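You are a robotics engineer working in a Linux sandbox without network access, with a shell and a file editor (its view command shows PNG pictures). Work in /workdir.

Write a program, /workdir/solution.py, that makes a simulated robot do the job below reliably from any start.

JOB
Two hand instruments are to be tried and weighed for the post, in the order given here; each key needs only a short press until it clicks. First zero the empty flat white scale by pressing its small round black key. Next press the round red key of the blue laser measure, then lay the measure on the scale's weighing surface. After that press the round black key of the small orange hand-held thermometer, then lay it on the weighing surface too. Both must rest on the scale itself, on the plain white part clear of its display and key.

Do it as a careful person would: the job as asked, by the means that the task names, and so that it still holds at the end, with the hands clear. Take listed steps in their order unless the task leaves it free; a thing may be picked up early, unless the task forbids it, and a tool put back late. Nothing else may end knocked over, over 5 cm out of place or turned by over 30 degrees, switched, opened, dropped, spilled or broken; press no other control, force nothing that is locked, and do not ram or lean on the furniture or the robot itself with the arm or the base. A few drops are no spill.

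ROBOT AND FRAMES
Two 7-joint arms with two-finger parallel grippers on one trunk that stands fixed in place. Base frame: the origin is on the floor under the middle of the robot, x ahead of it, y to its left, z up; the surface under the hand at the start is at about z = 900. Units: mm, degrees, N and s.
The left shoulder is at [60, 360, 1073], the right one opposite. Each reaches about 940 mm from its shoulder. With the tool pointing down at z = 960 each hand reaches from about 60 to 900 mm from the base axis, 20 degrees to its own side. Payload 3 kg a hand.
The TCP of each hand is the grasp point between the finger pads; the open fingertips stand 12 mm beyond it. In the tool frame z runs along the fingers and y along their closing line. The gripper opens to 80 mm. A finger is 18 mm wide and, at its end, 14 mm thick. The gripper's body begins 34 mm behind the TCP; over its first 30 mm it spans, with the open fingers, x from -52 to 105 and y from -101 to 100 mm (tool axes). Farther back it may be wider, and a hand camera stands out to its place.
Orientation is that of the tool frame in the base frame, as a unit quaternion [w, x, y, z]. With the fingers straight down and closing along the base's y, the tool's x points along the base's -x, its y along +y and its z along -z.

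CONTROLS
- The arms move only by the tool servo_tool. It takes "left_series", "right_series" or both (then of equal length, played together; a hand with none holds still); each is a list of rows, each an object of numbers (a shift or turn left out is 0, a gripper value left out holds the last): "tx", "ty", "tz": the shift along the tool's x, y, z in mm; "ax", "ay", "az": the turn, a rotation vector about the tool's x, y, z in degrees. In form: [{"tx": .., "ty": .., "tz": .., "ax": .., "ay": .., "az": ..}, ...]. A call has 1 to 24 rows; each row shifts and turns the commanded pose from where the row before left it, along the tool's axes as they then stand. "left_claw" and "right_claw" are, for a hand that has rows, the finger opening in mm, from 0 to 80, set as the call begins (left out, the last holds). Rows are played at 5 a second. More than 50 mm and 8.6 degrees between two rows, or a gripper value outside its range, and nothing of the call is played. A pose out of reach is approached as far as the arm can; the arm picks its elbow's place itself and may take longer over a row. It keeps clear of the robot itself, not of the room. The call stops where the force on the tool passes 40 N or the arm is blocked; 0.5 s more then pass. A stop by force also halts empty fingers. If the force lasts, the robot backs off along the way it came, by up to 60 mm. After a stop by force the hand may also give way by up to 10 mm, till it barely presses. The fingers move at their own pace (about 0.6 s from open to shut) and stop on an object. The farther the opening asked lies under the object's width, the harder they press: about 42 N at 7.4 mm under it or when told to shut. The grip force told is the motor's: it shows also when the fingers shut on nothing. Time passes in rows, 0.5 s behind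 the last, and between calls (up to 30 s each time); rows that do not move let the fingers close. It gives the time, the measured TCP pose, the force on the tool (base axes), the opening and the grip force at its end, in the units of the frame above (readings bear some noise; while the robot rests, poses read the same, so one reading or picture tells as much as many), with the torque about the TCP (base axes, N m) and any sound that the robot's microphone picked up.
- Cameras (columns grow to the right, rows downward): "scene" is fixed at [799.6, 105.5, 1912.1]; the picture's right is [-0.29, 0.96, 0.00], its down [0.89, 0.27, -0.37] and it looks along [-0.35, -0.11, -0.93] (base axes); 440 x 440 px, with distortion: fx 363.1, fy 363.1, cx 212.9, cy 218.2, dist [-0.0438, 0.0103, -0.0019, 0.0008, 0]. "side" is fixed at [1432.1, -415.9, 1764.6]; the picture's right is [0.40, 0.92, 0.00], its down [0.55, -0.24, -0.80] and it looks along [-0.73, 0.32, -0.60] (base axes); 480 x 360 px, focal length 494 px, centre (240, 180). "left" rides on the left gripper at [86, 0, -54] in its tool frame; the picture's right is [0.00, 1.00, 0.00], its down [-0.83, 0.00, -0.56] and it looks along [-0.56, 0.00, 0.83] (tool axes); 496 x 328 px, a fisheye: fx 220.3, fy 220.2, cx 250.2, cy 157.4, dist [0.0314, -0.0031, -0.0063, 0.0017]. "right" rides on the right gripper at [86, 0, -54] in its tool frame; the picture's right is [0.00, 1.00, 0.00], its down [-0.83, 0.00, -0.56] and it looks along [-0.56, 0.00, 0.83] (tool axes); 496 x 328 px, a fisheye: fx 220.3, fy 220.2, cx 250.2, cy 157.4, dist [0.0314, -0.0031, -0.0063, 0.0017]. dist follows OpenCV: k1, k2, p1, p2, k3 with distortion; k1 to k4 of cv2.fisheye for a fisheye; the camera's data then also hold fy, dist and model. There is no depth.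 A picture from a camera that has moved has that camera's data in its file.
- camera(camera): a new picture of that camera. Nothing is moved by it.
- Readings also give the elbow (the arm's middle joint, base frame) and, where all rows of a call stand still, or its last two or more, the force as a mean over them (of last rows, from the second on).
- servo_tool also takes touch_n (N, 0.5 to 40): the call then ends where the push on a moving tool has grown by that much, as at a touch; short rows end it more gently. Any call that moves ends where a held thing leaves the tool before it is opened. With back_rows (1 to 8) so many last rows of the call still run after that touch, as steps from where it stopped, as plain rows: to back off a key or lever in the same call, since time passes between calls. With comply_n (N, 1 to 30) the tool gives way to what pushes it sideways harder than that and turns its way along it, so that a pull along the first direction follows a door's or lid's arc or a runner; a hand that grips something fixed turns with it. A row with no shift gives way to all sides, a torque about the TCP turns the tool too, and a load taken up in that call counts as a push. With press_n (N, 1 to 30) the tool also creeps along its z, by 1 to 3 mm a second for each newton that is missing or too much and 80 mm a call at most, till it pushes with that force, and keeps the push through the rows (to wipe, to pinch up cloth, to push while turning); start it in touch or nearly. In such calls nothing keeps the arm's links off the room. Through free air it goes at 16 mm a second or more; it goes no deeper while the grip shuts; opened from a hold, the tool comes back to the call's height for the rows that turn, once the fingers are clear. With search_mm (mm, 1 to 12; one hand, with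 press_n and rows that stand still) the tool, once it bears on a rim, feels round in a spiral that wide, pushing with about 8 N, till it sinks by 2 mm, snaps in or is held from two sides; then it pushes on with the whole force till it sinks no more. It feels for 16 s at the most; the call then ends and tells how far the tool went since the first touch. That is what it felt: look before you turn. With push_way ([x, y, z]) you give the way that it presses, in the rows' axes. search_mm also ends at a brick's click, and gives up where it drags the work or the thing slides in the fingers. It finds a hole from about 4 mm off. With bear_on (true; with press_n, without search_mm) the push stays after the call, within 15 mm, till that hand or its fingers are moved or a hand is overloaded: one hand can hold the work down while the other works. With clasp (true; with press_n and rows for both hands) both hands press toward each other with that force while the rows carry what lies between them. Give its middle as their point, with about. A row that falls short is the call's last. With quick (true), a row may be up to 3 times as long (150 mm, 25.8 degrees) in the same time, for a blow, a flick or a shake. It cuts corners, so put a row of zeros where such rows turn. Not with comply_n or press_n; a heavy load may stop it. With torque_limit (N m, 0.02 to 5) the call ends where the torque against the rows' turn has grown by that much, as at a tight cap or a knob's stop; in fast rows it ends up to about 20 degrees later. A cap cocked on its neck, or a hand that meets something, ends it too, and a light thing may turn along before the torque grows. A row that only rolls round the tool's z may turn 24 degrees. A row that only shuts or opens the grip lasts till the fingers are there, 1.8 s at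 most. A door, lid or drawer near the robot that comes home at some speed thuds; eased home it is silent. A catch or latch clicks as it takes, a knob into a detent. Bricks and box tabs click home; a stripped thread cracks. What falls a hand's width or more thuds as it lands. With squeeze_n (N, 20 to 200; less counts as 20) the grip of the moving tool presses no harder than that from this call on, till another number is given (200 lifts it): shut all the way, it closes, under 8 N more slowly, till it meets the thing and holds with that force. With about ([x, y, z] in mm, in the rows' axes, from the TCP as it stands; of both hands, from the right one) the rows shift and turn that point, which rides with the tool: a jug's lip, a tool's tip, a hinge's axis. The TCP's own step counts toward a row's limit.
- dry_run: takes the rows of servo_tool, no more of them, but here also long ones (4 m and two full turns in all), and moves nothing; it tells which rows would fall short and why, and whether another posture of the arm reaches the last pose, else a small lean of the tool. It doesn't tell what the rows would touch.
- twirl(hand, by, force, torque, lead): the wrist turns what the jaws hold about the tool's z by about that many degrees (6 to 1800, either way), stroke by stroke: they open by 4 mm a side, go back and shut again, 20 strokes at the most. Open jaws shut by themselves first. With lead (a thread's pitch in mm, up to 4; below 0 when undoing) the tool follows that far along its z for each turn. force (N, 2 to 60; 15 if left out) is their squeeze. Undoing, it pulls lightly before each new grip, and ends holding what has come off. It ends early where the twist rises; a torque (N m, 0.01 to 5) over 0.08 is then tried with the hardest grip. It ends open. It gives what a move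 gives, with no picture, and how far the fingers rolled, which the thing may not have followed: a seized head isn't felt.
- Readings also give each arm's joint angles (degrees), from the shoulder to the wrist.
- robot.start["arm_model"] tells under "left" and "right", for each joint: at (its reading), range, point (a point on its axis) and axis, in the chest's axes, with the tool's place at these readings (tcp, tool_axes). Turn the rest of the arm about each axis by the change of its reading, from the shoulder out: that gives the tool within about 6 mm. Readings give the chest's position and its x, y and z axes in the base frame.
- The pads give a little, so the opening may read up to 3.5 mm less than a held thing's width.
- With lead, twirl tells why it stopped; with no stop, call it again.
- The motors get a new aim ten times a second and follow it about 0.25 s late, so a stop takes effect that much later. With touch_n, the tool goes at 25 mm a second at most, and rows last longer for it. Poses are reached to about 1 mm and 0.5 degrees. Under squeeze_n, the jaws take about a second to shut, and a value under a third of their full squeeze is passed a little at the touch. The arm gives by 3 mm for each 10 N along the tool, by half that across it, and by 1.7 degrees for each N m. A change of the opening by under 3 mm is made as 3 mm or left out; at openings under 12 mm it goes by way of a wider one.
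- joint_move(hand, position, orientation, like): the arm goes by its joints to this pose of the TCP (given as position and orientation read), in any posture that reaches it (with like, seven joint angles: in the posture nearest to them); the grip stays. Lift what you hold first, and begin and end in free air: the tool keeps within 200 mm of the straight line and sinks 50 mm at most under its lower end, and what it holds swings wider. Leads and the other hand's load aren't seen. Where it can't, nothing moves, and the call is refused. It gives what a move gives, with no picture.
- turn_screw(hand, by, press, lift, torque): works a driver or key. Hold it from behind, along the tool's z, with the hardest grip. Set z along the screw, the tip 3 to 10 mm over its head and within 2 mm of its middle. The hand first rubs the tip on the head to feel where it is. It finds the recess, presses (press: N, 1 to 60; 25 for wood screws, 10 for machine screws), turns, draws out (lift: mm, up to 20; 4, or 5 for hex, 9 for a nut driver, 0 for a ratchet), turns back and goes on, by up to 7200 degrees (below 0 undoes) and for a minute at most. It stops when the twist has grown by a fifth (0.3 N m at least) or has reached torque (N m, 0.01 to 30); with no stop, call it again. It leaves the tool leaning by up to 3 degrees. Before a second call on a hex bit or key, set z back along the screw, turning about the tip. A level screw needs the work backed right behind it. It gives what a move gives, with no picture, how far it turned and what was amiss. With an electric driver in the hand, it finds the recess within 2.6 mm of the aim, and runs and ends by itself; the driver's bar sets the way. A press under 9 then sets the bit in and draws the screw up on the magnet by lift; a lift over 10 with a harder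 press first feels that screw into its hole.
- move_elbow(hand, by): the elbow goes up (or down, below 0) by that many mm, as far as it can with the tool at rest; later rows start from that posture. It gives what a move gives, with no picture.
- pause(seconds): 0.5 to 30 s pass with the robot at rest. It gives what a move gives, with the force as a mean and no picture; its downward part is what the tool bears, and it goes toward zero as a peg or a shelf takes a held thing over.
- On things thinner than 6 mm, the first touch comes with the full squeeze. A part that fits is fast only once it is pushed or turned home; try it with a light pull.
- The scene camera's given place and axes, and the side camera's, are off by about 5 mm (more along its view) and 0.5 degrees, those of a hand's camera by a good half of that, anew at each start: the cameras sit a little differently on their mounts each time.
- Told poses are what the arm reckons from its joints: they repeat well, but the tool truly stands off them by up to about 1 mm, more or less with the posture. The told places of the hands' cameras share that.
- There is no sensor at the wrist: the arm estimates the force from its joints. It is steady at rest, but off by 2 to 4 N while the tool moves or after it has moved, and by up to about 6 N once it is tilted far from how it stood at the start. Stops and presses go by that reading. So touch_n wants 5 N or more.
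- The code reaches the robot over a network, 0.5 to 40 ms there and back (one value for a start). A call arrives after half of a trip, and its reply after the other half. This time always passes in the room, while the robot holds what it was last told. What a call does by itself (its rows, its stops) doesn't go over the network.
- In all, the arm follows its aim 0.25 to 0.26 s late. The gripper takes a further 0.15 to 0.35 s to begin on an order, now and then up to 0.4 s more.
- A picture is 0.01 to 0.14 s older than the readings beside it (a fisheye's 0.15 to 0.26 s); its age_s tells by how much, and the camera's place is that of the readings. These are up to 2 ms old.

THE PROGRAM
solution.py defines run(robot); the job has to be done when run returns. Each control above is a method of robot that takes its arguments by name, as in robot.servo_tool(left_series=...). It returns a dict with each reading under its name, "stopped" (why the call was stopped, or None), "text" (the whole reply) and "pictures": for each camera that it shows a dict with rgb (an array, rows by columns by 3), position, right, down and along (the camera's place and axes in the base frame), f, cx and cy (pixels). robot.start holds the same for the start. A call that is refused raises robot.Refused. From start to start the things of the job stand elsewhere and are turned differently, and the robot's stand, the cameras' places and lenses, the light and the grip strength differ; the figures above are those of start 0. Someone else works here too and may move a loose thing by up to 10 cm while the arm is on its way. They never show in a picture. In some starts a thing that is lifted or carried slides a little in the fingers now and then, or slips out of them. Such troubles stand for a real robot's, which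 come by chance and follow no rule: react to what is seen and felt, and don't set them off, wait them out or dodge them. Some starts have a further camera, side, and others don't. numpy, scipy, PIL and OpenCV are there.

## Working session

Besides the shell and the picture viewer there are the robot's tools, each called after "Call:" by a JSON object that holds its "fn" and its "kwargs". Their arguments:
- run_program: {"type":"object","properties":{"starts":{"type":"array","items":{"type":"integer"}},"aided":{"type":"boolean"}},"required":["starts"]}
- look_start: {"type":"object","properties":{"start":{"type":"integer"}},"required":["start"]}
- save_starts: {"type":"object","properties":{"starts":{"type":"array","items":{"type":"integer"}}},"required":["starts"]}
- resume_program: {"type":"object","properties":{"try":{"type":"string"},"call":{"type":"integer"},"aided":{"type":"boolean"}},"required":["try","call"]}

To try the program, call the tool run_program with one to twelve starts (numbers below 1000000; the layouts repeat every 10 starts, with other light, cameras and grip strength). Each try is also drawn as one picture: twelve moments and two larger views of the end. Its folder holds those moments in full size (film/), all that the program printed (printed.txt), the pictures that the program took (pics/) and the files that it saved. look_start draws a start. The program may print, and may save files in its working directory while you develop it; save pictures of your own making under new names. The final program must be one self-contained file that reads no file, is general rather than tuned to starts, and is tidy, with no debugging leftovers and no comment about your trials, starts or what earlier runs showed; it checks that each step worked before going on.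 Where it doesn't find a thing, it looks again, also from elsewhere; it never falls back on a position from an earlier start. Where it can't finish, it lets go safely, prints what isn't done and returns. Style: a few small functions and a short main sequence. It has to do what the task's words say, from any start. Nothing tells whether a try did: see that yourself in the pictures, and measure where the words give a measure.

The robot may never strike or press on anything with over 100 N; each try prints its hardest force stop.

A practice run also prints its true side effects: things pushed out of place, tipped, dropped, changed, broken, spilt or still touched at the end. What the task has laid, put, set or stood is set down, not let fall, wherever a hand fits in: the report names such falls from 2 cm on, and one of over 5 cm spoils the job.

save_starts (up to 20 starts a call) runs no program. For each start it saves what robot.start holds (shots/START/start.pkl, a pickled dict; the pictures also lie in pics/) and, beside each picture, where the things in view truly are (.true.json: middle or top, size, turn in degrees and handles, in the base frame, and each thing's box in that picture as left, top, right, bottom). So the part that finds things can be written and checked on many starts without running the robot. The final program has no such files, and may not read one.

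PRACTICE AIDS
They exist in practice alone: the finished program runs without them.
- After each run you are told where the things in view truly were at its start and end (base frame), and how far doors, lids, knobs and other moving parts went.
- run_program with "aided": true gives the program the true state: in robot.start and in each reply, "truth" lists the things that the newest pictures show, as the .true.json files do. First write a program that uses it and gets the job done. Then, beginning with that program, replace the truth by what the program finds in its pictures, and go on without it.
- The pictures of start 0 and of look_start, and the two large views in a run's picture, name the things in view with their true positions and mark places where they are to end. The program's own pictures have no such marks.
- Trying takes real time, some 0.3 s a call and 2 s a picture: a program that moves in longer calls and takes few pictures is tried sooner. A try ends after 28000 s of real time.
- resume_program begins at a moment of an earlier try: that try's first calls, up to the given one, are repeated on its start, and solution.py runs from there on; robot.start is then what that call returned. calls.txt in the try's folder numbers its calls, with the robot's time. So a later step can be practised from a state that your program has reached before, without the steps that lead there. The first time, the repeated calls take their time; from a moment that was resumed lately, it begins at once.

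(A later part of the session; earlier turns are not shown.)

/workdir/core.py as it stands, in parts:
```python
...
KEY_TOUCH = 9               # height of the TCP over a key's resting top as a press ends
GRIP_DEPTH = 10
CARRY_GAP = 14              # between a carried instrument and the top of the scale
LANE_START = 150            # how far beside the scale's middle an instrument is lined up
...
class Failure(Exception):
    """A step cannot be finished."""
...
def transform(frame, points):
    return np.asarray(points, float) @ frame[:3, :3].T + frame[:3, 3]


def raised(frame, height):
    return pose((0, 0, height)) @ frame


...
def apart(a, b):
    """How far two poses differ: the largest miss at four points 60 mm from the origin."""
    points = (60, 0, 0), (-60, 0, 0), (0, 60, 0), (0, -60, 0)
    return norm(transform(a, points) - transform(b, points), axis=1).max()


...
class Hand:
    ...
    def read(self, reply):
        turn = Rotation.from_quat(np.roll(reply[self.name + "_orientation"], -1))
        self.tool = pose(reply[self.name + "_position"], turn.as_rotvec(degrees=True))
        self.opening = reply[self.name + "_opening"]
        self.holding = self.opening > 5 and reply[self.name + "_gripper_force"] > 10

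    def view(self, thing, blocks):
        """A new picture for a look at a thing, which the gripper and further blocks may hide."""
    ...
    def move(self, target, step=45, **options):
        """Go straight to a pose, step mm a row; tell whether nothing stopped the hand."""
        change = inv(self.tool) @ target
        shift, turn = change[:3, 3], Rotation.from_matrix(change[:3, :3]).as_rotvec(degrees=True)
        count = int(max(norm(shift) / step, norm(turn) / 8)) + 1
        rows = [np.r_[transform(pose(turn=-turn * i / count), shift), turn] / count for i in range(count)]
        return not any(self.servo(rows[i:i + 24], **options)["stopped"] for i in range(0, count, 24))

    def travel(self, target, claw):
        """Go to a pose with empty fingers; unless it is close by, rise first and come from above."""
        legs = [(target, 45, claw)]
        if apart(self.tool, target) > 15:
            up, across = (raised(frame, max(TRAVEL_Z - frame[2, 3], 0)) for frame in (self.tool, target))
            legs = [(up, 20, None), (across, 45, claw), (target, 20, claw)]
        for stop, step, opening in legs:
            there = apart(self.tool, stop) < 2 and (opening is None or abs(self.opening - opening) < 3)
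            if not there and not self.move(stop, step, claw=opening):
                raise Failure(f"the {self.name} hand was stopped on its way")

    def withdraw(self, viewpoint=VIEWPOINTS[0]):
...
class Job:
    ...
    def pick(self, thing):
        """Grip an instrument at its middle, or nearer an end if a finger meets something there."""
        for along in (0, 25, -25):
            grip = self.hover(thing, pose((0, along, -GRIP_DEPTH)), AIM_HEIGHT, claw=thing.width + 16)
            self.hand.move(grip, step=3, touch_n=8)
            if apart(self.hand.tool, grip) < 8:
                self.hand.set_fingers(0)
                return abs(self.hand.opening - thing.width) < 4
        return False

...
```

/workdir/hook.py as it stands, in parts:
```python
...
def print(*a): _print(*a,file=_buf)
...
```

Call:
{"fn": "run_program", "kwargs": {"starts": [114,121,126,128,129], "aided": true}}

```text
start 114: the program ran to its end; ended at 242 s after 174 calls; force stops 0; side effects: none; picture: runs/010_start114/film.png
truly, at the start (base frame, mm): grout scale tare button middle [624.0, -55.0, 919.0], slid to -0.0 (shut 0.0, open 2.0); laser measure key middle [787.0, -231.0, 932.0], slid to -0.0 (shut 0.0, open 3.0); laser measure middle [788.0, -219.0, 914.0], turned -7.0 degrees; grout scale pan top [728.0, 0.0, 918.0], turned -90.0 degrees; thermometer key middle [670.0, 421.0, 936.0], slid to -0.0 (shut 0.0, open 3.0); infrared thermometer middle [666.0, 402.0, 916.0], turned 168.0 degrees; grout scale middle [710.0, 0.0, 909.0], turned -90.0 degrees; moisture meter switch middle [892.0, -347.0, 932.0], slid to 0.0 (shut 0.0, open 12.0); marked side panel middle [935.0, -65.0, 909.0], turned -90.0 degrees; second batten screw middle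 [885.0, 230.0, 956.0], slid to 0.0 (shut 0.0, open 29.0); first batten screw middle [885.0, 310.0, 956.0], slid to 0.0 (shut 0.0, open 29.0); third batten screw middle [885.0, 150.0, 956.0], slid to 0.0 (shut 0.0, open 29.0)
truly, at the end (base frame, mm): grout scale tare button middle [624.0, -55.0, 919.0], slid to -0.0 (shut 0.0, open 2.0); laser measure key middle [810.0, -189.0, 932.0], slid to -0.0 (shut 0.0, open 3.0); laser measure middle [810.0, -177.0, 914.0], turned 0.0 degrees; grout scale pan top [728.0, 0.0, 918.0], turned -90.0 degrees; thermometer key middle [670.0, 421.0, 936.0], slid to -0.0 (shut 0.0, open 3.0); infrared thermometer middle [666.0, 402.0, 916.0], turned 168.0 degrees; first batten screw middle [885.0, 310.0, 956.0], slid to 0.0 (shut 0.0, open 29.0); second batten screw middle [885.0, 230.0, 956.0], slid to 0.0 (shut 0.0, open 29.0); moisture meter switch middle [892.0, -347.0, 932.0], slid to 0.0 (shut 0.0, open 12.0); third batten screw middle [885.0, 150.0, 956.0], slid to 0.0 (shut 0.0, open 29.0); fixing batten middle [885.0, 230.0, 920.0], turned -90.0 degrees
truly, parts that move: grout scale tare button slides from 0 (shut) to 2 (open) mm: -0 at the start, -0 to -0 on the way, -0 at the end; laser measure key slides from 0 (shut) to 3 (open) mm: -0 at the start, -0 to -0 on the way, -0 at the end; thermometer key slides from 0 (shut) to 3 (open) mm: -0 at the start, -0 to -0 on the way, -0 at the end; moisture meter switch slides from 0 (shut) to 12 (open) mm: 0 at the start, 0 to 0 on the way, 0 at the end; second batten screw slides from 0 (shut) to 29 (open) mm: 0 at the start, 0 to 0 on the way, 0 at the end; first batten screw slides from 0 (shut) to 29 (open) mm: 0 at the start, 0 to 0 on the way, 0 at the end; third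 batten screw slides from 0 (shut) to 29 (open) mm: 0 at the start, 0 to 0 on the way, 0 at the end; fitting bench right drawer slides from 0 (shut) to 310 (open) mm: 0 at the start, 0 to 0 on the way, 0 at the end
picks 8 Stopped, since the laser measure does not come to rest in its slot. Not done: lay (laser measure), press_key (thermometer), lay (thermometer), confirm (laser measure), confirm (thermometer).

start 121: the program ran to its end; ended at 79 s after 56 calls; force stops 0; side effects: none; picture: runs/010_start121/film.png
truly, at the start (base frame, mm): grout scale tare button middle [574.0, -55.0, 919.0], slid to -0.0 (shut 0.0, open 2.0); laser measure key middle [603.0, -260.0, 932.0], slid to -0.0 (shut 0.0, open 3.0); laser measure middle [592.0, -255.0, 914.0], turned 64.0 degrees; grout scale pan top [678.0, 0.0, 918.0], turned -90.0 degrees; thermometer key middle [626.0, 370.0, 936.0], slid to -0.0 (shut 0.0, open 3.0); infrared thermometer middle [643.0, 359.0, 916.0], turned -122.0 degrees; first batten screw middle [835.0, 310.0, 956.0], slid to 0.0 (shut 0.0, open 29.0); second batten screw middle [835.0, 230.0, 956.0], slid to 0.0 (shut 0.0, open 29.0); grout scale middle [660.0, 0.0, 909.0], turned -90.0 degrees; third batten screw middle [835.0, 150.0, 956.0], slid to 0.0 (shut 0.0, open 29.0); fixing batten middle [835.0, 230.0, 920.0], turned -90.0 degrees; pinned back panel middle [865.0, 520.0, 916.0], turned -90.0 degrees
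truly, at the end (base frame, mm): grout scale tare button middle [574.0, -55.0, 919.0], slid to -0.0 (shut 0.0, open 2.0); laser measure key middle [593.0, -122.0, 943.0], slid to -0.0 (shut 0.0, open 3.0); laser measure middle [593.0, -131.0, 925.0], turned -178.0 degrees; grout scale pan top [678.0, 0.0, 918.0], turned -90.0 degrees; thermometer key middle [626.0, 370.0, 936.0], slid to -0.0 (shut 0.0, open 3.0); infrared thermometer middle [643.0, 359.0, 916.0], turned -122.0 degrees; first batten screw middle [835.0, 310.0, 956.0], slid to 0.0 (shut 0.0, open 29.0); second batten screw middle [835.0, 230.0, 956.0], slid to 0.0 (shut 0.0, open 29.0); moisture meter switch middle [842.0, -347.0, 932.0], slid to 0.0 (shut 0.0, open 12.0); third batten screw middle [835.0, 150.0, 956.0], slid to 0.0 (shut 0.0, open 29.0); fixing batten middle [835.0, 230.0, 920.0], turned -90.0 degrees; pipe detector switch middle [835.0, -438.0, 938.0], slid to 0.0 (shut 0.0, open 12.0); moisture meter middle [877.0, -351.0, 913.0], turned -96.0 degrees; grout scale middle [660.0, 0.0, 909.0], turned -90.0 degrees
truly, parts that move: grout scale tare button slides from 0 (shut) to 2 (open) mm: -0 at the start, -0 to -0 on the way, -0 at the end; laser measure key slides from 0 (shut) to 3 (open) mm: -0 at the start, -0 to -0 on the way, -0 at the end; thermometer key slides from 0 (shut) to 3 (open) mm: -0 at the start, -0 to -0 on the way, -0 at the end; first batten screw slides from 0 (shut) to 29 (open) mm: 0 at the start, 0 to 0 on the way, 0 at the end; second batten screw slides from 0 (shut) to 29 (open) mm: 0 at the start, 0 to 0 on the way, 0 at the end; third batten screw slides from 0 (shut) to 29 (open) mm: 0 at the start, 0 to 0 on the way, 0 at the end; moisture meter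 switch slides from 0 (shut) to 12 (open) mm: 0 at the start, 0 to 0 on the way, 0 at the end; pipe detector switch slides from 0 (shut) to 12 (open) mm: 0 at the start, 0 to 0 on the way, 0 at the end
picks 2 Stopped, since the right hand was stopped on its way. Not done: lay (laser measure), press_key (thermometer), lay (thermometer), confirm (laser measure), confirm (thermometer).

start 126: the program ran to its end; ended at 158 s after 126 calls; force stops 0; side effects: none; picture: runs/010_start126/film.png
truly, at the start (base frame, mm): grout scale tare button middle [574.0, -5.0, 919.0], slid to -0.0 (shut 0.0, open 2.0); laser measure key middle [748.0, -274.0, 932.0], slid to -0.0 (shut 0.0, open 3.0); laser measure middle [736.0, -272.0, 914.0], turned 82.0 degrees; grout scale pan top [678.0, 50.0, 918.0], turned -90.0 degrees; thermometer key middle [739.0, 262.0, 936.0], slid to -0.0 (shut 0.0, open 3.0); infrared thermometer middle [723.0, 250.0, 916.0], turned 128.0 degrees; grout scale middle [660.0, 50.0, 909.0], turned -90.0 degrees; fixing batten middle [835.0, 280.0, 920.0], turned -90.0 degrees; moisture meter switch middle [842.0, -297.0, 932.0], slid to 0.0 (shut 0.0, open 12.0); pipe detector switch middle [835.0, -388.0, 938.0], slid to 0.0 (shut 0.0, open 12.0)
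truly, at the end (base frame, mm): grout scale tare button middle [574.0, -5.0, 919.0], slid to -0.0 (shut 0.0, open 2.0); laser measure key middle [640.0, 62.0, 950.0], slid to -0.0 (shut 0.0, open 3.0); laser measure middle [640.0, 50.0, 932.0], turned -180.0 degrees; grout scale pan top [678.0, 50.0, 918.0], turned -90.0 degrees; thermometer key middle [717.0, 70.0, 954.0], slid to -0.0 (shut 0.0, open 3.0); infrared thermometer middle [717.0, 50.0, 934.0], turned 180.0 degrees; second batten screw middle [835.0, 280.0, 956.0], slid to 0.0 (shut 0.0, open 29.0); third batten screw middle [835.0, 200.0, 956.0], slid to 0.0 (shut 0.0, open 29.0); moisture meter switch middle [842.0, -297.0, 932.0], slid to 0.0 (shut 0.0, open 12.0); pipe detector switch middle [835.0, -388.0, 938.0], slid to 0.0 (shut 0.0, open 12.0); fixing batten middle [835.0, 280.0, 920.0], turned -90.0 degrees; grout scale middle [660.0, 50.0, 909.0], turned -90.0 degrees; moisture meter middle [877.0, -301.0, 913.0], turned -96.0 degrees; pipe detector middle [880.0, -385.0, 916.0], turned -87.0 degrees
truly, parts that move: grout scale tare button slides from 0 (shut) to 2 (open) mm: -0 at the start, -0 to -0 on the way, -0 at the end; laser measure key slides from 0 (shut) to 3 (open) mm: -0 at the start, -0 to -0 on the way, -0 at the end; thermometer key slides from 0 (shut) to 3 (open) mm: -0 at the start, -0 to -0 on the way, -0 at the end; moisture meter switch slides from 0 (shut) to 12 (open) mm: 0 at the start, 0 to 0 on the way, 0 at the end; pipe detector switch slides from 0 (shut) to 12 (open) mm: 0 at the start, 0 to 0 on the way, 0 at the end; fitting bench middle drawer slides from 0 (shut) to 310 (open) mm: 0 at the start, 0 to 0 on the way, 0 at the end; fitting bench right drawer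 slides from 0 (shut) to 310 (open) mm: 0 at the start, 0 to 0 on the way, 0 at the end; third panel pin slides from 0 (shut) to 16 (open) mm: 0 at the start, 0 to 0 on the way, 0 at the end
picks 4 Done: the scale is zeroed, and both instruments are tried and rest on it.

start 128: the program ran to its end; ended at 147 s after 124 calls; force stops 0; side effects: none; picture: runs/010_start128/film.png
truly, at the start (base frame, mm): grout scale tare button middle [624.0, -5.0, 919.0], slid to -0.0 (shut 0.0, open 2.0); laser measure key middle [629.0, -224.0, 932.0], slid to -0.0 (shut 0.0, open 3.0); laser measure middle [632.0, -212.0, 914.0], turned -14.0 degrees; grout scale pan top [728.0, 50.0, 918.0], turned -90.0 degrees; thermometer key middle [718.0, 213.0, 936.0], slid to -0.0 (shut 0.0, open 3.0); infrared thermometer middle [704.0, 228.0, 916.0], turned 43.0 degrees; grout scale middle [710.0, 50.0, 909.0], turned -90.0 degrees; third batten screw middle [885.0, 200.0, 956.0], slid to 0.0 (shut 0.0, open 29.0); second batten screw middle [885.0, 280.0, 956.0], slid to 0.0 (shut 0.0, open 29.0); fixing batten middle [885.0, 280.0, 920.0], turned -90.0 degrees; first batten screw middle [885.0, 360.0, 956.0], slid to 0.0 (shut 0.0, open 29.0); moisture meter switch middle [892.0, -297.0, 932.0], slid to 0.0 (shut 0.0, open 12.0); pipe detector switch middle [885.0, -387.0, 938.0], slid to 0.0 (shut 0.0, open 12.0); moisture meter middle [927.0, -301.0, 913.0], turned -96.0 degrees; old cabinet rail middle [1000.0, 280.0, 919.0], turned -90.0 degrees; pipe detector middle [930.0, -385.0, 916.0], turned -87.0 degrees
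truly, at the end (base frame, mm): grout scale tare button middle [624.0, -5.0, 919.0], slid to -0.0 (shut 0.0, open 2.0); laser measure key middle [691.0, 38.0, 950.0], slid to -0.0 (shut 0.0, open 3.0); laser measure middle [691.0, 50.0, 932.0], turned 0.0 degrees; grout scale pan top [728.0, 50.0, 918.0], turned -90.0 degrees; thermometer key middle [766.0, 32.0, 954.0], slid to -0.0 (shut 0.0, open 3.0); infrared thermometer middle [766.0, 52.0, 934.0], turned 0.0 degrees; second batten screw middle [885.0, 280.0, 956.0], slid to 0.0 (shut 0.0, open 29.0); grout scale middle [710.0, 50.0, 909.0], turned -90.0 degrees; third batten screw middle [885.0, 200.0, 956.0], slid to 0.0 (shut 0.0, open 29.0); pipe detector switch middle [885.0, -387.0, 938.0], slid to 0.0 (shut 0.0, open 12.0); moisture meter switch middle [892.0, -297.0, 932.0], slid to 0.0 (shut 0.0, open 12.0); fixing batten middle [885.0, 280.0, 920.0], turned -90.0 degrees
truly, parts that move: grout scale tare button slides from 0 (shut) to 2 (open) mm: -0 at the start, -0 to -0 on the way, -0 at the end; laser measure key slides from 0 (shut) to 3 (open) mm: -0 at the start, -0 to -0 on the way, -0 at the end; thermometer key slides from 0 (shut) to 3 (open) mm: -0 at the start, -0 to -0 on the way, -0 at the end; third batten screw slides from 0 (shut) to 29 (open) mm: 0 at the start, 0 to 0 on the way, 0 at the end; second batten screw slides from 0 (shut) to 29 (open) mm: 0 at the start, 0 to 0 on the way, 0 at the end; first batten screw slides from 0 (shut) to 29 (open) mm: 0 at the start, 0 to 0 on the way, 0 at the end; moisture meter switch slides from 0 (shut) to 12 (open) mm: 0 at the start, 0 to 0 on the way, 0 at the end; pipe detector switch slides from 0 (shut) to 12 (open) mm: 0 at the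 start, 0 to 0 on the way, 0 at the end
picks 4 Done: the scale is zeroed, and both instruments are tried and rest on it.

start 129: the program ran to its end; ended at 170 s after 121 calls; force stops 0; side effects: none; picture: runs/010_start129/film.png
truly, at the start (base frame, mm): grout scale tare button middle [524.0, -105.0, 919.0], slid to -0.0 (shut 0.0, open 2.0); laser measure key middle [620.0, -327.0, 932.0], slid to -0.0 (shut 0.0, open 3.0); laser measure middle [622.0, -339.0, 914.0], turned -171.0 degrees; grout scale pan top [628.0, -50.0, 918.0], turned -90.0 degrees; thermometer key middle [584.0, 327.0, 936.0], slid to -0.0 (shut 0.0, open 3.0); infrared thermometer middle [596.0, 343.0, 916.0], turned -38.0 degrees; second batten screw middle [785.0, 180.0, 956.0], slid to 0.0 (shut 0.0, open 29.0); moisture meter switch middle [792.0, -397.0, 932.0], slid to 0.0 (shut 0.0, open 12.0); first batten screw middle [785.0, 260.0, 956.0], slid to 0.0 (shut 0.0, open 29.0); third batten screw middle [785.0, 100.0, 956.0], slid to 0.0 (shut 0.0, open 29.0); fixing batten middle [785.0, 180.0, 920.0], turned -90.0 degrees; moisture meter middle [827.0, -401.0, 913.0], turned -96.0 degrees; grout scale middle [610.0, -50.0, 909.0], turned -90.0 degrees; pipe detector switch middle [785.0, -487.0, 938.0], slid to 0.0 (shut 0.0, open 12.0); marked side panel middle [835.0, -115.0, 909.0], turned -90.0 degrees; pipe detector middle [830.0, -485.0, 916.0], turned -87.0 degrees
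truly, at the end (base frame, mm): grout scale tare button middle [524.0, -105.0, 919.0], slid to -0.0 (shut 0.0, open 2.0); laser measure key middle [668.0, -41.0, 950.0], slid to -0.0 (shut 0.0, open 3.0); laser measure middle [668.0, -53.0, 932.0], turned 180.0 degrees; grout scale pan top [628.0, -50.0, 918.0], turned -90.0 degrees; thermometer key middle [582.0, 530.0, 936.0], slid to -0.0 (shut 0.0, open 3.0); infrared thermometer middle [592.0, 547.0, 916.0], turned -30.0 degrees; first batten screw middle [785.0, 260.0, 956.0], slid to 0.0 (shut 0.0, open 29.0); third panel pin middle [765.0, 390.0, 941.0], slid to 0.0 (shut 0.0, open 16.0); second batten screw middle [785.0, 180.0, 956.0], slid to 0.0 (shut 0.0, open 29.0); moisture meter switch middle [792.0, -397.0, 932.0], slid to 0.0 (shut 0.0, open 12.0); fixing batten middle [785.0, 180.0, 920.0], turned -90.0 degrees; grout scale middle [610.0, -50.0, 909.0], turned -90.0 degrees; third batten screw middle [785.0, 100.0, 956.0], slid to 0.0 (shut 0.0, open 29.0); pipe detector switch middle [785.0, -487.0, 938.0], slid to 0.0 (shut 0.0, open 12.0); moisture meter middle [827.0, -401.0, 913.0], turned -96.0 degrees; pinned back panel middle [815.0, 470.0, 916.0], turned -90.0 degrees
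truly, parts that move: grout scale tare button slides from 0 (shut) to 2 (open) mm: -0 at the start, -0 to -0 on the way, -0 at the end; laser measure key slides from 0 (shut) to 3 (open) mm: -0 at the start, -0 to -0 on the way, -0 at the end; thermometer key slides from 0 (shut) to 3 (open) mm: -0 at the start, -0 to -0 on the way, -0 at the end; second batten screw slides from 0 (shut) to 29 (open) mm: 0 at the start, 0 to 0 on the way, 0 at the end; moisture meter switch slides from 0 (shut) to 12 (open) mm: 0 at the start, 0 to 0 on the way, 0 at the end; first batten screw slides from 0 (shut) to 29 (open) mm: 0 at the start, 0 to 0 on the way, 0 at the end; third batten screw slides from 0 (shut) to 29 (open) mm: 0 at the start, 0 to 0 on the way, 0 at the end; pipe detector switch slides from 0 (shut) to 12 (open) mm: 0 at the start, 0 to 0 on the way, 0 at the end
picks 5 Stopped, since the left hand was stopped on its way. Not done: lay (thermometer), confirm (laser measure), confirm (thermometer).
```

```bash
cd /workdir && for s in 114 121; do echo == $s; awk '/DROP/{p=1} p{print}' runs/010_start$s/out.txt | grep -v ' scale  \[' | grep -v 'not in its slot' | cut -c1-165 | head -42; done; echo == 129; awk '/pick therm/{p=1} p{print}' runs/010_start129/out.txt | cut -c1-165
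```

```text
== 114
DROP laser measure 115
The laser measure has slipped from the fingers.
  50.9 laser  [ 715.  -96. 1145.] 1.00 err [ 2.4 -7.9 -8.7] [ 8.5  2.7 -0.3] true [772.0, -122.0, 925.0] 0.0 11
pick laser measure
  53.2 laser  [ 776. -226. 1018.] 0.97 err [ 3.7 -3.3 -2.7] [ 0.   0.  -0.1] true [810.0, -177.0, 914.0] 0.0 0
  59.5 laser  [ 815. -270. 1017.] 1.00 err [ 3.9 -2.8  0.4] [ 0.   0.  -0.3] true [810.0, -177.0, 914.0] 0.0 0
62.6 right [ 814.3 -180.6  929.4] 65.8 ['stopped in row 13 (right hand): the force on the tool changed by as much as was asked; the']
  66.1 laser  [ 814. -244. 1021.] 0.98 err [ 4.  -3.5  1.3] [ 0.   0.  -0.1] true [810.0, -177.0, 914.0] 0.0 0
69.4 right [ 814.5 -155.3  929.6] 66.1 ['stopped in row 14 (right hand): the force on the tool changed by as much as was asked; the']
  73.1 laser  [ 814. -296. 1021.] 1.00 err [ 3.7 -2.8 -0.4] [ 0.   0.  -0.1] true [810.0, -177.0, 914.0] 0.0 0
76.7 right [ 815.  -204.7  929.5] 66.1 ['stopped in row 15 (right hand): the force on the tool changed by as much as was asked; the']
  79.9 laser  [ 714.  -96. 1145.] None 
pick laser measure
  85.2 laser  [ 813. -270. 1019.] 0.94 err [ 3.2 -2.8 -0.6] [ 0.  0. -0.] true [810.0, -177.0, 914.0] 0.0 0
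88.5 right [ 814.7 -180.   929.4] 66.1 ['stopped in row 14 (right hand): the force on the tool changed by as much as was asked; the']
  91.8 laser  [ 814. -244. 1019.] 0.90 err [ 4.4 -3.7 -0.2] [ 0.   0.  -0.2] true [810.0, -177.0, 914.0] 0.0 0
95.1 right [ 814.  -154.5  929.5] 66.1 ['stopped in row 13 (right hand): the force on the tool changed by as much as was asked; the']
  98.7 laser  [ 813. -295. 1020.] 1.00 err [ 4.  -3.5 -0.2] [ 0.   0.  -0.1] true [810.0, -177.0, 914.0] 0.0 0
101.9 right [ 814.3 -205.6  929.5] 66.1 ['stopped in row 13 (right hand): the force on the tool changed by as much as was asked; the']
  105.8 laser  [ 714.  -95. 1145.] None 
pick laser measure
  110.9 laser  [ 814. -269. 1021.] 0.94 err [ 4.2 -2.8 -0.4] [ 0.   0.  -0.2] true [810.0, -177.0, 914.0] 0.0 0
114.4 right [ 814.7 -179.7  929.5] 66.1 ['stopped in row 15 (right hand): the force on the tool changed by as much as was asked; the']
  118.0 laser  [ 814. -244. 1020.] 0.94 err [ 3.4 -3.6 -1.6] [ 0.   0.  -0.2] true [810.0, -177.0, 914.0] 0.0 0
121.3 right [ 814.1 -154.7  929.4] 66.1 ['stopped in row 14 (right hand): the force on the tool changed by as much as was asked; the']
  124.8 laser  [ 813. -295. 1019.] 1.00 err [ 3.6 -3.2 -1.1] [ 0.   0.  -0.3] true [810.0, -177.0, 914.0] 0.0 0
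128.2 right [ 813.8 -205.9  929.4] 66.1 ['stopped in row 14 (right hand): the force on the tool changed by as much as was asked; the']
  131.4 laser  [ 714.  -93. 1147.] None 
pick laser measure
  136.7 laser  [ 814. -270. 1019.] 0.94 err [ 3.6 -2.8 -0.5] [ 0.   0.  -0.1] true [810.0, -177.0, 914.0] 0.0 0
139.9 right [ 813.6 -179.1  929. ] 66.1 ['stopped in row 13 (right hand): the force on the tool changed by as much as was asked; the']
  143.7 laser  [ 814. -245. 1019.] 0.91 err [ 3.8 -3.6  0.3] [ 0.   0.  -0.2] true [810.0, -177.0, 914.0] 0.0 0
146.9 right [ 813.7 -154.3  929.2] 65.8 ['stopped in row 14 (right hand): the force on the tool changed by as much as was asked; the']
  150.5 laser  [ 814. -296. 1021.] 1.00 err [ 4.2 -3.5  0.4] [0. 0. 0.] true [810.0, -177.0, 914.0] 0.0 0
153.7 right [ 813.5 -205.8  929.4] 66.1 ['stopped in row 13 (right hand): the force on the tool changed by as much as was asked; the']
  156.9 laser  [ 712.  -96. 1144.] None 
pick laser measure
  162.3 laser  [ 815. -270. 1020.] 0.94 err [ 3.9 -3.6 -2.3] [ 0.   0.  -0.3] true [810.0, -177.0, 914.0] 0.0 0
165.5 right [ 815.2 -181.2  929.5] 66.1 ['stopped in row 13 (right hand): the force on the tool changed by as much as was asked; the']
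  169.3 laser  [ 813. -245. 1019.] 0.96 err [ 3.7 -3.9  0.3] [ 0.   0.  -0.2] true [810.0, -177.0, 914.0] 0.0 0
172.6 right [ 814.4 -155.9  929.5] 66.1 ['stopped in row 14 (right hand): the force on the tool changed by as much as was asked; the']
  176.1 laser  [ 815. -297. 1020.] 1.00 err [ 4.  -3.5 -0.3] [ 0.  0. -0.] true [810.0, -177.0, 914.0] 0.0 0
== 121
DROP laser measure 106
The laser measure has slipped from the fingers.
  56.5 laser  [ 659.  -82. 1141.] None 
pick laser measure
  61.7 laser  [ 639. -189. 1046.] 1.00 err [ -1.1  -0.6 -10.1] [-11.6  -0.1  -0.6] true [608.0, -125.0, 925.0] -179.0 11
  67.8 laser  [ 608. -217. 1007.] 1.00 err [ -1.8  -1.9 -11.2] [-11.1   0.1   0.2] true [596.0, -127.0, 925.0] -179.0 11
  68.7 laser  [ 596. -221. 1005.] 1.00 err [ -2.8  -2.5 -10.6] [-10.6   0.4   0.1] true [596.0, -127.0, 925.0] -179.0 11
  73.6 laser held [ 595. -221.  966.] 1.00 err [ -1.6  -0.7 -11.4] [-9.1  0.2 -0.2] true [594.0, -128.0, 925.0] -179.0 11
The laser measure has slipped from the fingers.
75.1 right [ 594.3 -129.2  958.7] 14.6 ['stopped in row 1 (right hand): the held thing left the tool; the commanded pose is now the']
Stopped, since the right hand was stopped on its way. Not done: lay (laser measure), press_key (thermometer), lay (thermometer), confirm (laser measure), confirm (th
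== 129
pick thermometer
  110.4 therm  [ 650.  413. 1019.] 0.91 err [0.6 4.1 0.7] [0.  0.  0.3] true [596.0, 343.0, 916.0] -38.0 0
  115.4 therm held [652. 414. 977.] 1.00 err [2.  5.2 1.4] [ 0.  0. -0.] true [595.0, 343.0, 917.0] -37.0 0
  116.4 therm held [ 652.  413. 1007.] 1.00 err [1.7 5.  1.1] [0.  0.  0.6] true [595.0, 342.0, 947.0] -38.0 0
117.7 left [592.1 262.8 954. ] 35.0 ['stopped in row 5 (left hand): the held thing left the tool; the commanded pose is now the ']
The thermometer has slipped from the fingers.
  120.9 scale  [ 608.   39. 1143.] 0.97 err [-3.4  3.6 -0.6] [0.  0.  0.4] true [610.0, -50.0, 909.0] -90.0 0
  120.9 therm  [ 608.   39. 1143.] None 
The thermometer is not in its slot yet.
pick thermometer
  127.6 therm  [ 629.  344. 1053.] 1.00 err [-0.6  4.6  0.7] [0.  0.  0.6] true [593.0, 310.0, 916.0] -31.0 0
  133.7 therm  [ 638.  389. 1021.] 0.97 err [-0.2  3.3 -1. ] [0.  0.  0.7] true [593.0, 310.0, 916.0] -31.0 0
  138.9 therm held [638. 387. 977.] 1.00 err [0.6 4.9 1.7] [0.  0.  0.3] true [592.0, 310.0, 917.0] -30.0 0
DROP thermometer -236
The thermometer has slipped from the fingers.
  147.4 scale  [ 607.   40. 1142.] 0.96 err [-2.2  1.7  0.8] [0.  0.  0.6] true [610.0, -50.0, 909.0] -90.0 0
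  147.4 therm  [ 607.   39. 1141.] None 
The thermometer is not in its slot yet.
pick thermometer
  153.8 therm  [ 636.  624. 1051.] 1.00 err [ 0.9  4.1 -0.9] [0.  0.  0.2] true [590.0, 546.0, 916.0] -31.0 0
  158.8 therm  [ 636.  625. 1019.] 0.96 err [ 0.5  4.3 -0.3] [0. 0. 0.] true [590.0, 546.0, 916.0] -31.0 0
  163.8 therm held [636. 623. 978.] 0.97 err [1.  4.4 0.6] [0.  0.  0.2] true [588.0, 547.0, 917.0] -31.0 0
The thermometer has slipped from the fingers.
165.2 left [591.6 547.8 958. ] 20.7 ['stopped in row 1 (left hand): the held thing left the tool; the commanded pose is now the ']
Stopped, since the left hand was stopped on its way. Not done: lay (thermometer), confirm (laser measure), confirm (thermometer).
```

```bash
cd /workdir && python - <<'E'
s=open('core.py').read()
def rep(old,new):
    global s
    assert old in s, old
    s=s.replace(old,new)
rep('''        self.holding = self.opening > 5 and reply[self.name + "_gripper_force"] > 10
''','''        self.holding = self.opening > 5 and reply[self.name + "_gripper_force"] > 10
        self.slipped = "left the tool" in reply.get("text", "")
''')
rep('''            if not there and not self.move(stop, step, claw=opening):
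                raise Failure(f"the {self.name} hand was stopped on its way")
''','''            arrived = there or self.move(stop, step, claw=opening)
            if not arrived and self.slipped:        # a slip may be reported one move late
                arrived = self.move(stop, step, claw=opening)
            if not arrived:
                raise Failure(f"the {self.name} hand was stopped on its way")
''')
rep('''        """Grip an instrument at its middle, or nearer an end if a finger meets something there."""
''','''        """Grip an instrument at its middle; if a finger meets something, less deep or nearer an end."""
''')
rep('''            self.hand.move(grip, step=3, touch_n=8)
            if apart(self.hand.tool, grip) < 8:
''','''            if not self.hand.move(grip, step=3, touch_n=8):
                self.hand.move(raised(self.hand.tool, 2))
            if apart(self.hand.tool, grip) < GRIP_LEEWAY:
''')
rep('''GRIP_DEPTH = 10
''','''GRIP_DEPTH, GRIP_LEEWAY = 10, 16    # of the TCP under an instrument's top, and how far it may fall short
''')
open('core.py','w').write(s)
E
cat core.py hook.py > solution.py; python -c "import solution"
sed -n '36,50p' runs/010_start114/calls.txt | cut -c1-120; echo; tail -8 runs/010_start121/calls.txt | cut -c1-120
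```

```text
36 45.9 s camera
37 46.9 s servo_tool
38 48.2 s servo_tool
39 49.5 s servo_tool
40 50.9 s servo_tool
41 50.9 s camera
42 50.9 s camera
43 52.3 s servo_tool
44 53.2 s servo_tool
45 53.3 s camera
46 57.4 s servo_tool
47 58.4 s servo_tool
48 59.5 s servo_tool
49 59.5 s camera
50 62.6 s servo_tool

49 68.7 s camera
50 72.1 s servo_tool
51 73.6 s servo_tool
52 73.6 s camera
53 74.6 s servo_tool
54 75.1 s servo_tool
55 76.2 s servo_tool
56 79.2 s servo_tool
```

Call:
{"fn": "resume_program", "kwargs": {"try": "010_start114", "call": 46, "aided": true}}

```text
start 114: the program ran to its end; ended at 189 s after 98 calls; force stops 0; side effects: none; picture: runs/011_start114/film.png
truly, at the start (base frame, mm): grout scale tare button middle [624.0, -55.0, 919.0], slid to -0.0 (shut 0.0, open 2.0); laser measure key middle [787.0, -231.0, 932.0], slid to -0.0 (shut 0.0, open 3.0); laser measure middle [788.0, -219.0, 914.0], turned -7.0 degrees; grout scale pan top [728.0, 0.0, 918.0], turned -90.0 degrees; thermometer key middle [670.0, 421.0, 936.0], slid to -0.0 (shut 0.0, open 3.0); infrared thermometer middle [666.0, 402.0, 916.0], turned 168.0 degrees; grout scale middle [710.0, 0.0, 909.0], turned -90.0 degrees; moisture meter switch middle [892.0, -347.0, 932.0], slid to 0.0 (shut 0.0, open 12.0); marked side panel middle [935.0, -65.0, 909.0], turned -90.0 degrees; second batten screw middle [885.0, 230.0, 956.0], slid to 0.0 (shut 0.0, open 29.0); first batten screw middle [885.0, 310.0, 956.0], slid to 0.0 (shut 0.0, open 29.0); third batten screw middle [885.0, 150.0, 956.0], slid to 0.0 (shut 0.0, open 29.0)
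truly, at the end (base frame, mm): grout scale tare button middle [624.0, -55.0, 919.0], slid to -0.0 (shut 0.0, open 2.0); laser measure key middle [766.0, -14.0, 950.0], slid to -0.0 (shut 0.0, open 3.0); laser measure middle [766.0, -2.0, 932.0], turned 0.0 degrees; grout scale pan top [728.0, 0.0, 918.0], turned -90.0 degrees; thermometer key middle [686.0, 20.0, 954.0], slid to -0.0 (shut 0.0, open 3.0); infrared thermometer middle [686.0, 0.0, 934.0], turned 180.0 degrees; first batten screw middle [885.0, 310.0, 956.0], slid to 0.0 (shut 0.0, open 29.0); second batten screw middle [885.0, 230.0, 956.0], slid to 0.0 (shut 0.0, open 29.0); moisture meter switch middle [892.0, -347.0, 932.0], slid to 0.0 (shut 0.0, open 12.0); third batten screw middle [885.0, 150.0, 956.0], slid to 0.0 (shut 0.0, open 29.0); fixing batten middle [885.0, 230.0, 920.0], turned -90.0 degrees
truly, parts that move: grout scale tare button slides from 0 (shut) to 2 (open) mm: -0 at the start, -0 to -0 on the way, -0 at the end; laser measure key slides from 0 (shut) to 3 (open) mm: -0 at the start, -0 to -0 on the way, -0 at the end; thermometer key slides from 0 (shut) to 3 (open) mm: -0 at the start, -0 to -0 on the way, -0 at the end; moisture meter switch slides from 0 (shut) to 12 (open) mm: 0 at the start, 0 to 0 on the way, 0 at the end; second batten screw slides from 0 (shut) to 29 (open) mm: 0 at the start, 0 to 0 on the way, 0 at the end; first batten screw slides from 0 (shut) to 29 (open) mm: 0 at the start, 0 to 0 on the way, 0 at the end; third batten screw slides from 0 (shut) to 29 (open) mm: 0 at the start, 0 to 0 on the way, 0 at the end; fitting bench right drawer slides from 0 (shut) to 310 (open) mm: 0 at the start, 0 to 0 on the way, 0 at the end
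picks 3 Done: the scale is zeroed, and both instruments are tried and rest on it.
```

Call:
{"fn": "resume_program", "kwargs": {"try": "010_start121", "call": 53, "aided": true}}

```text
start 121: the program ran to its end; ended at 191 s after 88 calls; force stops 0; side effects: none; picture: runs/012_start121/film.png
truly, at the start (base frame, mm): grout scale tare button middle [574.0, -55.0, 919.0], slid to -0.0 (shut 0.0, open 2.0); laser measure key middle [603.0, -260.0, 932.0], slid to -0.0 (shut 0.0, open 3.0); laser measure middle [592.0, -255.0, 914.0], turned 64.0 degrees; grout scale pan top [678.0, 0.0, 918.0], turned -90.0 degrees; thermometer key middle [626.0, 370.0, 936.0], slid to -0.0 (shut 0.0, open 3.0); infrared thermometer middle [643.0, 359.0, 916.0], turned -122.0 degrees; first batten screw middle [835.0, 310.0, 956.0], slid to 0.0 (shut 0.0, open 29.0); second batten screw middle [835.0, 230.0, 956.0], slid to 0.0 (shut 0.0, open 29.0); grout scale middle [660.0, 0.0, 909.0], turned -90.0 degrees; third batten screw middle [835.0, 150.0, 956.0], slid to 0.0 (shut 0.0, open 29.0); fixing batten middle [835.0, 230.0, 920.0], turned -90.0 degrees; pinned back panel middle [865.0, 520.0, 916.0], turned -90.0 degrees
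truly, at the end (base frame, mm): grout scale tare button middle [574.0, -55.0, 919.0], slid to -0.0 (shut 0.0, open 2.0); laser measure key middle [640.0, 14.0, 950.0], slid to -0.0 (shut 0.0, open 3.0); laser measure middle [640.0, 2.0, 932.0], turned -180.0 degrees; grout scale pan top [678.0, 0.0, 918.0], turned -90.0 degrees; thermometer key middle [718.0, 20.0, 954.0], slid to -0.0 (shut 0.0, open 3.0); infrared thermometer middle [718.0, 0.0, 934.0], turned 180.0 degrees; first batten screw middle [835.0, 310.0, 956.0], slid to 0.0 (shut 0.0, open 29.0); second batten screw middle [835.0, 230.0, 956.0], slid to 0.0 (shut 0.0, open 29.0); moisture meter switch middle [842.0, -347.0, 932.0], slid to 0.0 (shut 0.0, open 12.0); third batten screw middle [835.0, 150.0, 956.0], slid to 0.0 (shut 0.0, open 29.0); fixing batten middle [835.0, 230.0, 920.0], turned -90.0 degrees; pipe detector switch middle [835.0, -438.0, 938.0], slid to 0.0 (shut 0.0, open 12.0); moisture meter middle [877.0, -351.0, 913.0], turned -96.0 degrees; grout scale middle [660.0, 0.0, 909.0], turned -90.0 degrees
truly, parts that move: grout scale tare button slides from 0 (shut) to 2 (open) mm: -0 at the start, -0 to -0 on the way, -0 at the end; laser measure key slides from 0 (shut) to 3 (open) mm: -0 at the start, -0 to -0 on the way, -0 at the end; thermometer key slides from 0 (shut) to 3 (open) mm: -0 at the start, -0 to -0 on the way, -0 at the end; first batten screw slides from 0 (shut) to 29 (open) mm: 0 at the start, 0 to 0 on the way, 0 at the end; second batten screw slides from 0 (shut) to 29 (open) mm: 0 at the start, 0 to 0 on the way, 0 at the end; third batten screw slides from 0 (shut) to 29 (open) mm: 0 at the start, 0 to 0 on the way, 0 at the end; moisture meter switch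 slides from 0 (shut) to 12 (open) mm: 0 at the start, 0 to 0 on the way, 0 at the end; pipe detector switch slides from 0 (shut) to 12 (open) mm: 0 at the start, 0 to 0 on the way, 0 at the end
picks 2 Done: the scale is zeroed, and both instruments are tried and rest on it.
```

```bash
cd /workdir && awk '/pick laser/{p=1} /therm/{p=0} p{print}' runs/011_start114/out.txt | cut -c1-165; echo; head -5 runs/012_start121/out.txt | cut -c1-165; echo; tail -22 runs/011_start114/out.txt | cut -c1-165
```

```text
pick laser measure
  97.4 laser  [ 814. -269. 1020.] 0.91 err [ 3.8 -2.2 -1.8] [ 0.   0.  -0.3] true [810.0, -177.0, 914.0] 0.0 0
100.7 right [ 815.1 -179.3  929.3] 66.1 ['stopped in row 14 (right hand): the force on the tool changed by as much as was asked; the']
  103.2 laser held [ 814. -268.  989.] 1.00 err [ 3.9 -2.3 -1.7] [ 0.   0.  -0.9] true [815.0, -177.0, 915.0] 0.0 0
104.4 right [ 808.8 -178.8  962.7] 39.7 ['stopped in row 2 (right hand): the held thing left the tool; the commanded pose is now the']
The laser measure has slipped from the fingers.
  107.2 scale  [ 713.  -92. 1144.] 0.98 err [ 3.4 -2.3 -2.7] [ 0.   0.  -0.4] true [710.0, 0.0, 909.0] -90.0 0
  107.2 laser  [ 713.  -92. 1144.] None 
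The laser measure is not in its slot yet.
pick laser measure
  111.9 laser  [ 813. -267. 1050.] 0.91 err [ 4.1 -2.7 -1.3] [ 0.   0.  -0.3] true [815.0, -177.0, 914.0] 2.0 0
  118.2 laser  [ 822. -268. 1019.] 0.90 err [ 4.1 -1.8 -2. ] [ 0.   0.  -0.3] true [815.0, -177.0, 914.0] 2.0 0
121.4 right [ 818.7 -179.2  929.2] 66.1 ['stopped in row 13 (right hand): the force on the tool changed by as much as was asked; the']
  123.8 laser held [ 822. -268.  989.] 1.00 err [ 4.1 -1.6 -1.9] [ 0.   0.  -0.6] true [819.0, -177.0, 915.0] 2.0 0
  125.0 laser held [ 819. -268. 1020.] 1.00 err [ 4.3 -1.7 -2. ] [ 0.   0.  -0.1] true [815.0, -177.0, 945.0] 2.0 0
  126.2 laser held [ 765. -242. 1021.] 1.00 err [ 4.7 -2.  -2. ] [ 0.   0.  -0.5] true [764.0, -151.0, 945.0] 0.0 0
  128.3 scale  [ 764.  -91. 1022.] 0.99 err [ 4.3 -2.  -1.4] [ 0.   0.  -0.3] true [710.0, 0.0, 909.0] -90.0 0
  128.3 laser held [ 765.  -91. 1022.] 1.00 err [ 4.  -1.4 -2.3] [ 0.   0.  -0.4] true [765.0, 0.0, 942.0] 0.0 1
132.0 right [766.   -4.3 954.1] 49.3 ['stopped in row 12 (right hand): the force on the tool changed by as much as was asked; the']
  136.1 scale  [ 713.  -90. 1145.] 0.97 err [ 3.6 -3.2 -0.7] [ 0.   0.  -0.5] true [710.0, 0.0, 909.0] -90.0 0
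  136.1 laser  [ 713.  -90. 1145.] 1.00 err [ 3.6 -1.7 -0.5] [ 0.   0.  -0.1] true [766.0, -2.0, 932.0] 0.0 0

75.1 right [ 594.4 -129.2  958.6] 17.0 ['stopped in row 1 (right hand): the held thing left the tool; the commanded pose is now the']
  79.1 scale  [ 474.  299. 1273.] 0.91 err [-2.1 -5.3 -2.4] [ 0.   0.  -0.2] true [660.0, 0.0, 909.0] -90.0 0
  79.1 scale  [ 473. -300. 1274.] 0.80 err [ 2.2 -0.6  3.5] [0.  0.  0.1] true [660.0, 0.0, 909.0] -90.0 0
  84.9 scale  [ 486.  -60. 1015.] 0.95 err [-0.5  1.7  3.1] [0.  0.  0.2] true [660.0, 0.0, 909.0] -90.0 0
  87.0 scale  [ 487.  -55. 1020.] 0.95 err [-0.2  1.9  4. ] [0.  0.  0.1] true [660.0, 0.0, 909.0] -90.0 0

  136.1 scale  [ 713.  -90. 1145.] 0.97 err [ 3.6 -3.2 -0.7] [ 0.   0.  -0.5] true [710.0, 0.0, 909.0] -90.0 0
  136.1 laser  [ 713.  -90. 1145.] 1.00 err [ 3.6 -1.7 -0.5] [ 0.   0.  -0.1] true [766.0, -2.0, 932.0] 0.0 0
  139.9 therm  [ 475.  300. 1273.] 1.00 err [ 1.6 -5.5 -0.4] [ 0.   0.  -0.3] true [666.0, 402.0, 916.0] 168.0 0
  139.9 therm  [ 471. -300. 1278.] None 
  150.7 therm  [ 691.  500. 1032.] 1.00 err [-0.8 -3.7 -0.6] [ 0.   0.  -0.1] true [666.0, 402.0, 916.0] 168.0 0
155.8 left [668.9 417.9 967.4] 0.0 ['a touch in row 13; it went on from row 23', 'heard: click']
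  160.1 scale  [ 716.   83. 1141.] 0.97 err [-2.4 -3.6 -0.5] [ 0.  0. -0.] true [710.0, 0.0, 909.0] -90.0 0
pick thermometer
  165.4 therm  [ 685.  484. 1019.] 1.00 err [-1.3 -3.3  0.1] [0.  0.  0.2] true [667.0, 402.0, 916.0] 168.0 0
  170.5 therm held [685. 484. 977.] 0.97 err [-0.9 -3.5 -0.1] [0.  0.  0.3] true [667.0, 402.0, 917.0] 168.0 0
  171.5 therm held [ 685.  484. 1008.] 0.89 err [-0.7 -3.5 -0.6] [0.  0.  0.1] true [666.0, 402.0, 948.0] 168.0 0
  174.7 therm held [ 687.  233. 1008.] 0.97 err [-0.7 -3.9 -0.6] [0. 0. 0.] true [686.0, 150.0, 948.0] 180.0 0
  176.8 scale  [ 687.   84. 1008.] 0.98 err [-0.7 -6.4  0.5] [ 0.   0.  -0.1] true [710.0, 0.0, 909.0] -90.0 0
  176.8 therm held [ 687.   84. 1008.] 0.92 err [-0.9 -3.4 -0. ] [0.  0.  0.4] true [687.0, 0.0, 948.0] -180.0 0
180.9 left [685.8  -2.8 940.6] 44.9 ['stopped in row 13 (left hand): the force on the tool changed by as much as was asked; the ']
  185.4 scale  [ 709.   83. 1142.] 0.97 err [-2.4 -3.7 -0.1] [ 0.  0. -0.] true [710.0, 0.0, 909.0] -90.0 0
  185.4 therm  [ 709.   83. 1142.] 0.88 err [-2.4 -4.  -0.5] [ 0.   0.  -0.4] true [686.0, 0.0, 934.0] 180.0 0
  185.4 scale  [ 709.   83. 1142.] 0.98 err [-2.3 -3.8 -0.2] [ 0.  0. -0.] true [710.0, 0.0, 909.0] -90.0 0
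  185.4 laser  [ 709.   83. 1142.] 1.00 err [-1.9 -3.1 -0.2] [ 0.   0.  -0.1] true [766.0, -2.0, 932.0] 0.0 0
  185.4 scale  [ 709.   83. 1142.] 0.97 err [-2.3 -3.9 -0.3] [ 0.  0. -0.] true [710.0, 0.0, 909.0] -90.0 0
  185.4 therm  [ 709.   83. 1142.] 0.93 err [-2.4 -4.2 -1.7] [ 0.   0.  -0.4] true [686.0, 0.0, 934.0] 180.0 0
Done: the scale is zeroed, and both instruments are tried and rest on it.
```

```bash
cd /workdir && cat > ev3.py <<'E'
import pickle,glob,sys,numpy as np
import core as c
NM={'laser measure':'laser measure','thermometer':'infrared thermometer'}
TH={t.name:t for t in (c.LASER,c.THERMOMETER)}
n=0
for f in sorted(glob.glob(sys.argv[1]+'/log.pkl')):
    prev=None
    for name,hand,pic,de,blocks,exp,T,tool,op,now in pickle.load(open(f,'rb')):
        if name=='scale': continue
        th=TH[name]
        if exp is None or NM[name] not in T or not(abs(op-th.width)<3 and np.linalg.norm(tool[:3,3]-exp[:3,3])<35): prev=None; continue
        t=T[NM[name]]; p=c.transform(np.linalg.inv(tool),t['centre'])
        if prev is not None:
            n+=1; d=p-prev[0]
            if abs(d).max()>2.2 or (t['tilt']>1 and prev[1]<1): print(f[5:-8],now,name[:5],d.round(1),'tilt',prev[1],t['tilt'])
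        prev=p,t['tilt']
print(n,'legs')
E
python ev3.py 'runs/0*'
```

```text
Traceback (most recent call last):
  File "/workdir/ev3.py", line 8, in <module>
    for name,hand,pic,de,blocks,exp,T,tool,op,now in pickle.load(open(f,'rb')):
        ^^^^^^^^^^^^^^^^^^^^^^^^^^^^^^^^^^^^^^^^^
ValueError: not enough values to unpack (expected 10, got 5)
```

```bash
cd /workdir && python ev3.py 'runs/00[789]*'; python ev3.py 'runs/01*'
```

```text
146 legs
011_start114 128.3 laser [-0.6 -0.2  5. ] tilt 0 1
42 legs
```

```bash
cd /workdir && cp core.py solution.py && python -m pyflakes solution.py 2>&1 | head; awk 'length>108' solution.py | head; grep -n -i 'truth\|pickle\|open(\|debug\|trial\|earlier' solution.py; wc -l solution.py; sed -n '/^class Job/,$p' solution.py | sed -n '44,135p'
```

```text
python3.13: No module named pyflakes
502 solution.py
                self.search(thing)
            aimed, target = target, self.hand.pose_at(self.places[thing] @ spot)
            if apart(aimed, target) < height / 10 and apart(self.hand.tool, raised(target, height)) < 15:
                return target
        raise Failure(f"the {self.hand.name} hand cannot get over the {thing.name}")

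    def press_key(self, thing):
        self.turn_to(thing)
        for force in (8, 8, 12, 18):
            key = self.hover(thing, pose((thing.key.x, thing.key.y, thing.key.far_z)), AIM_HEIGHT, claw=0)
            if self.hand.click(key, force):
                return
            print(f"No click came from the key of the {thing.name}.")
        raise Failure(f"the key of the {thing.name} does not click")

    def survey_scale(self):
        self.hover(SCALE, pose(turn=(0, 0, 90)), SURVEY_HEIGHT, claw=80)

    def share_slots(self, first):
        """Give each instrument a crosswise slot; the far one goes to the hand that is nearer to it."""
        second, = set(INSTRUMENTS) - {first}
        near, far = (second, first) if self.hand.side * self.places[SCALE][1, 3] > 0 else (first, second)
        self.slot_y = {near: PLAIN_FROM + near.width / 2, far: PLAIN_TO - far.width / 2}

    def slots(self, thing, height):
        """An instrument's two ways to lie in its slot, in the scale's frame, with its top at a height."""
        return [pose((0, self.slot_y[thing], height), (0, 0, yaw)) for yaw in (90, -90)]

    def pick(self, thing):
        """Grip an instrument at its middle; if a finger meets something, less deep or nearer an end."""
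        for along in (0, 25, -25):
            grip = self.hover(thing, pose((0, along, -GRIP_DEPTH)), AIM_HEIGHT, claw=thing.width + 16)
            if not self.hand.move(grip, step=3, touch_n=8):
                self.hand.move(raised(self.hand.tool, 2))
            if apart(self.hand.tool, grip) < GRIP_LEEWAY:
                self.hand.set_fingers(0)
                return abs(self.hand.opening - thing.width) < 4
        return False

    def bring(self, thing, goal):
        """Move the held instrument to a pose in the scale's frame; tell whether it is still held."""
        sighting = best_fit(self.view(self.hand, thing), [self.places[thing]], 0.12)
        place = sighting.place if sighting.quality >= GOOD_FIT else self.places[thing]
        held = inv(self.hand.tool) @ place
        arrived = self.hand.move(self.places[SCALE] @ goal @ inv(held), step=20)
        self.places[thing] = self.hand.tool @ held
        return arrived and self.hand.holding

    def recheck_scale(self):
        """See whether the scale has been moved; if not, its place from the survey is the more exact."""
        surveyed = self.places[SCALE]
        if not self.see(SCALE):
            self.see(SCALE, next(hand for hand in self.hands if hand is not self.hand))
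        if apart(surveyed, self.places[SCALE]) < 15:
            self.places[SCALE] = surveyed

    def carry(self, thing):
        """Lift the held instrument, line it up beside the scale and take it to just over its slot."""
        scale, place, height = self.places[SCALE], self.places[thing], CARRY_GAP + thing.height
        start = levelled(inv(scale) @ place)
        over = max(self.slots(thing, height),
                   key=lambda slot: self.hand.ease(scale @ slot @ inv(place) @ self.hand.tool))
        beside = pose((np.clip(1.5 * start[0, 3], -LANE_START, LANE_START), 0, 0)) @ over
        if all(self.bring(thing, goal) for goal in (raised(start, height - start[2, 3]), beside, over)):
            self.recheck_scale()
            self.bring(thing, over)

    def rests_in_slot(self, thing):
        """Look from above whether an instrument lies flat in its slot."""
        self.survey_scale()
        if not self.see(thing):
            return False
        place = inv(self.places[SCALE]) @ self.places[thing]
        miss = min(apart(place, slot) for slot in self.slots(thing, place[2, 3]))
        return miss < SLOT_TOLERANCE and abs(place[2, 3] - thing.height) < 10

    def lay(self, thing):
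        self.survey_scale()
        if not self.slot_y:
            self.share_slots(thing)
        for _ in range(8):
            if self.pick(thing):
                self.carry(thing)
                if not self.hand.holding:
                    print(f"The {thing.name} has slipped from the fingers.")
            self.hand.set_down()
            if self.rests_in_slot(thing):
                return
            print(f"The {thing.name} is not in its slot yet.")
        raise Failure(f"the {thing.name} does not come to rest in its slot")

    def confirm(self, thing):
```

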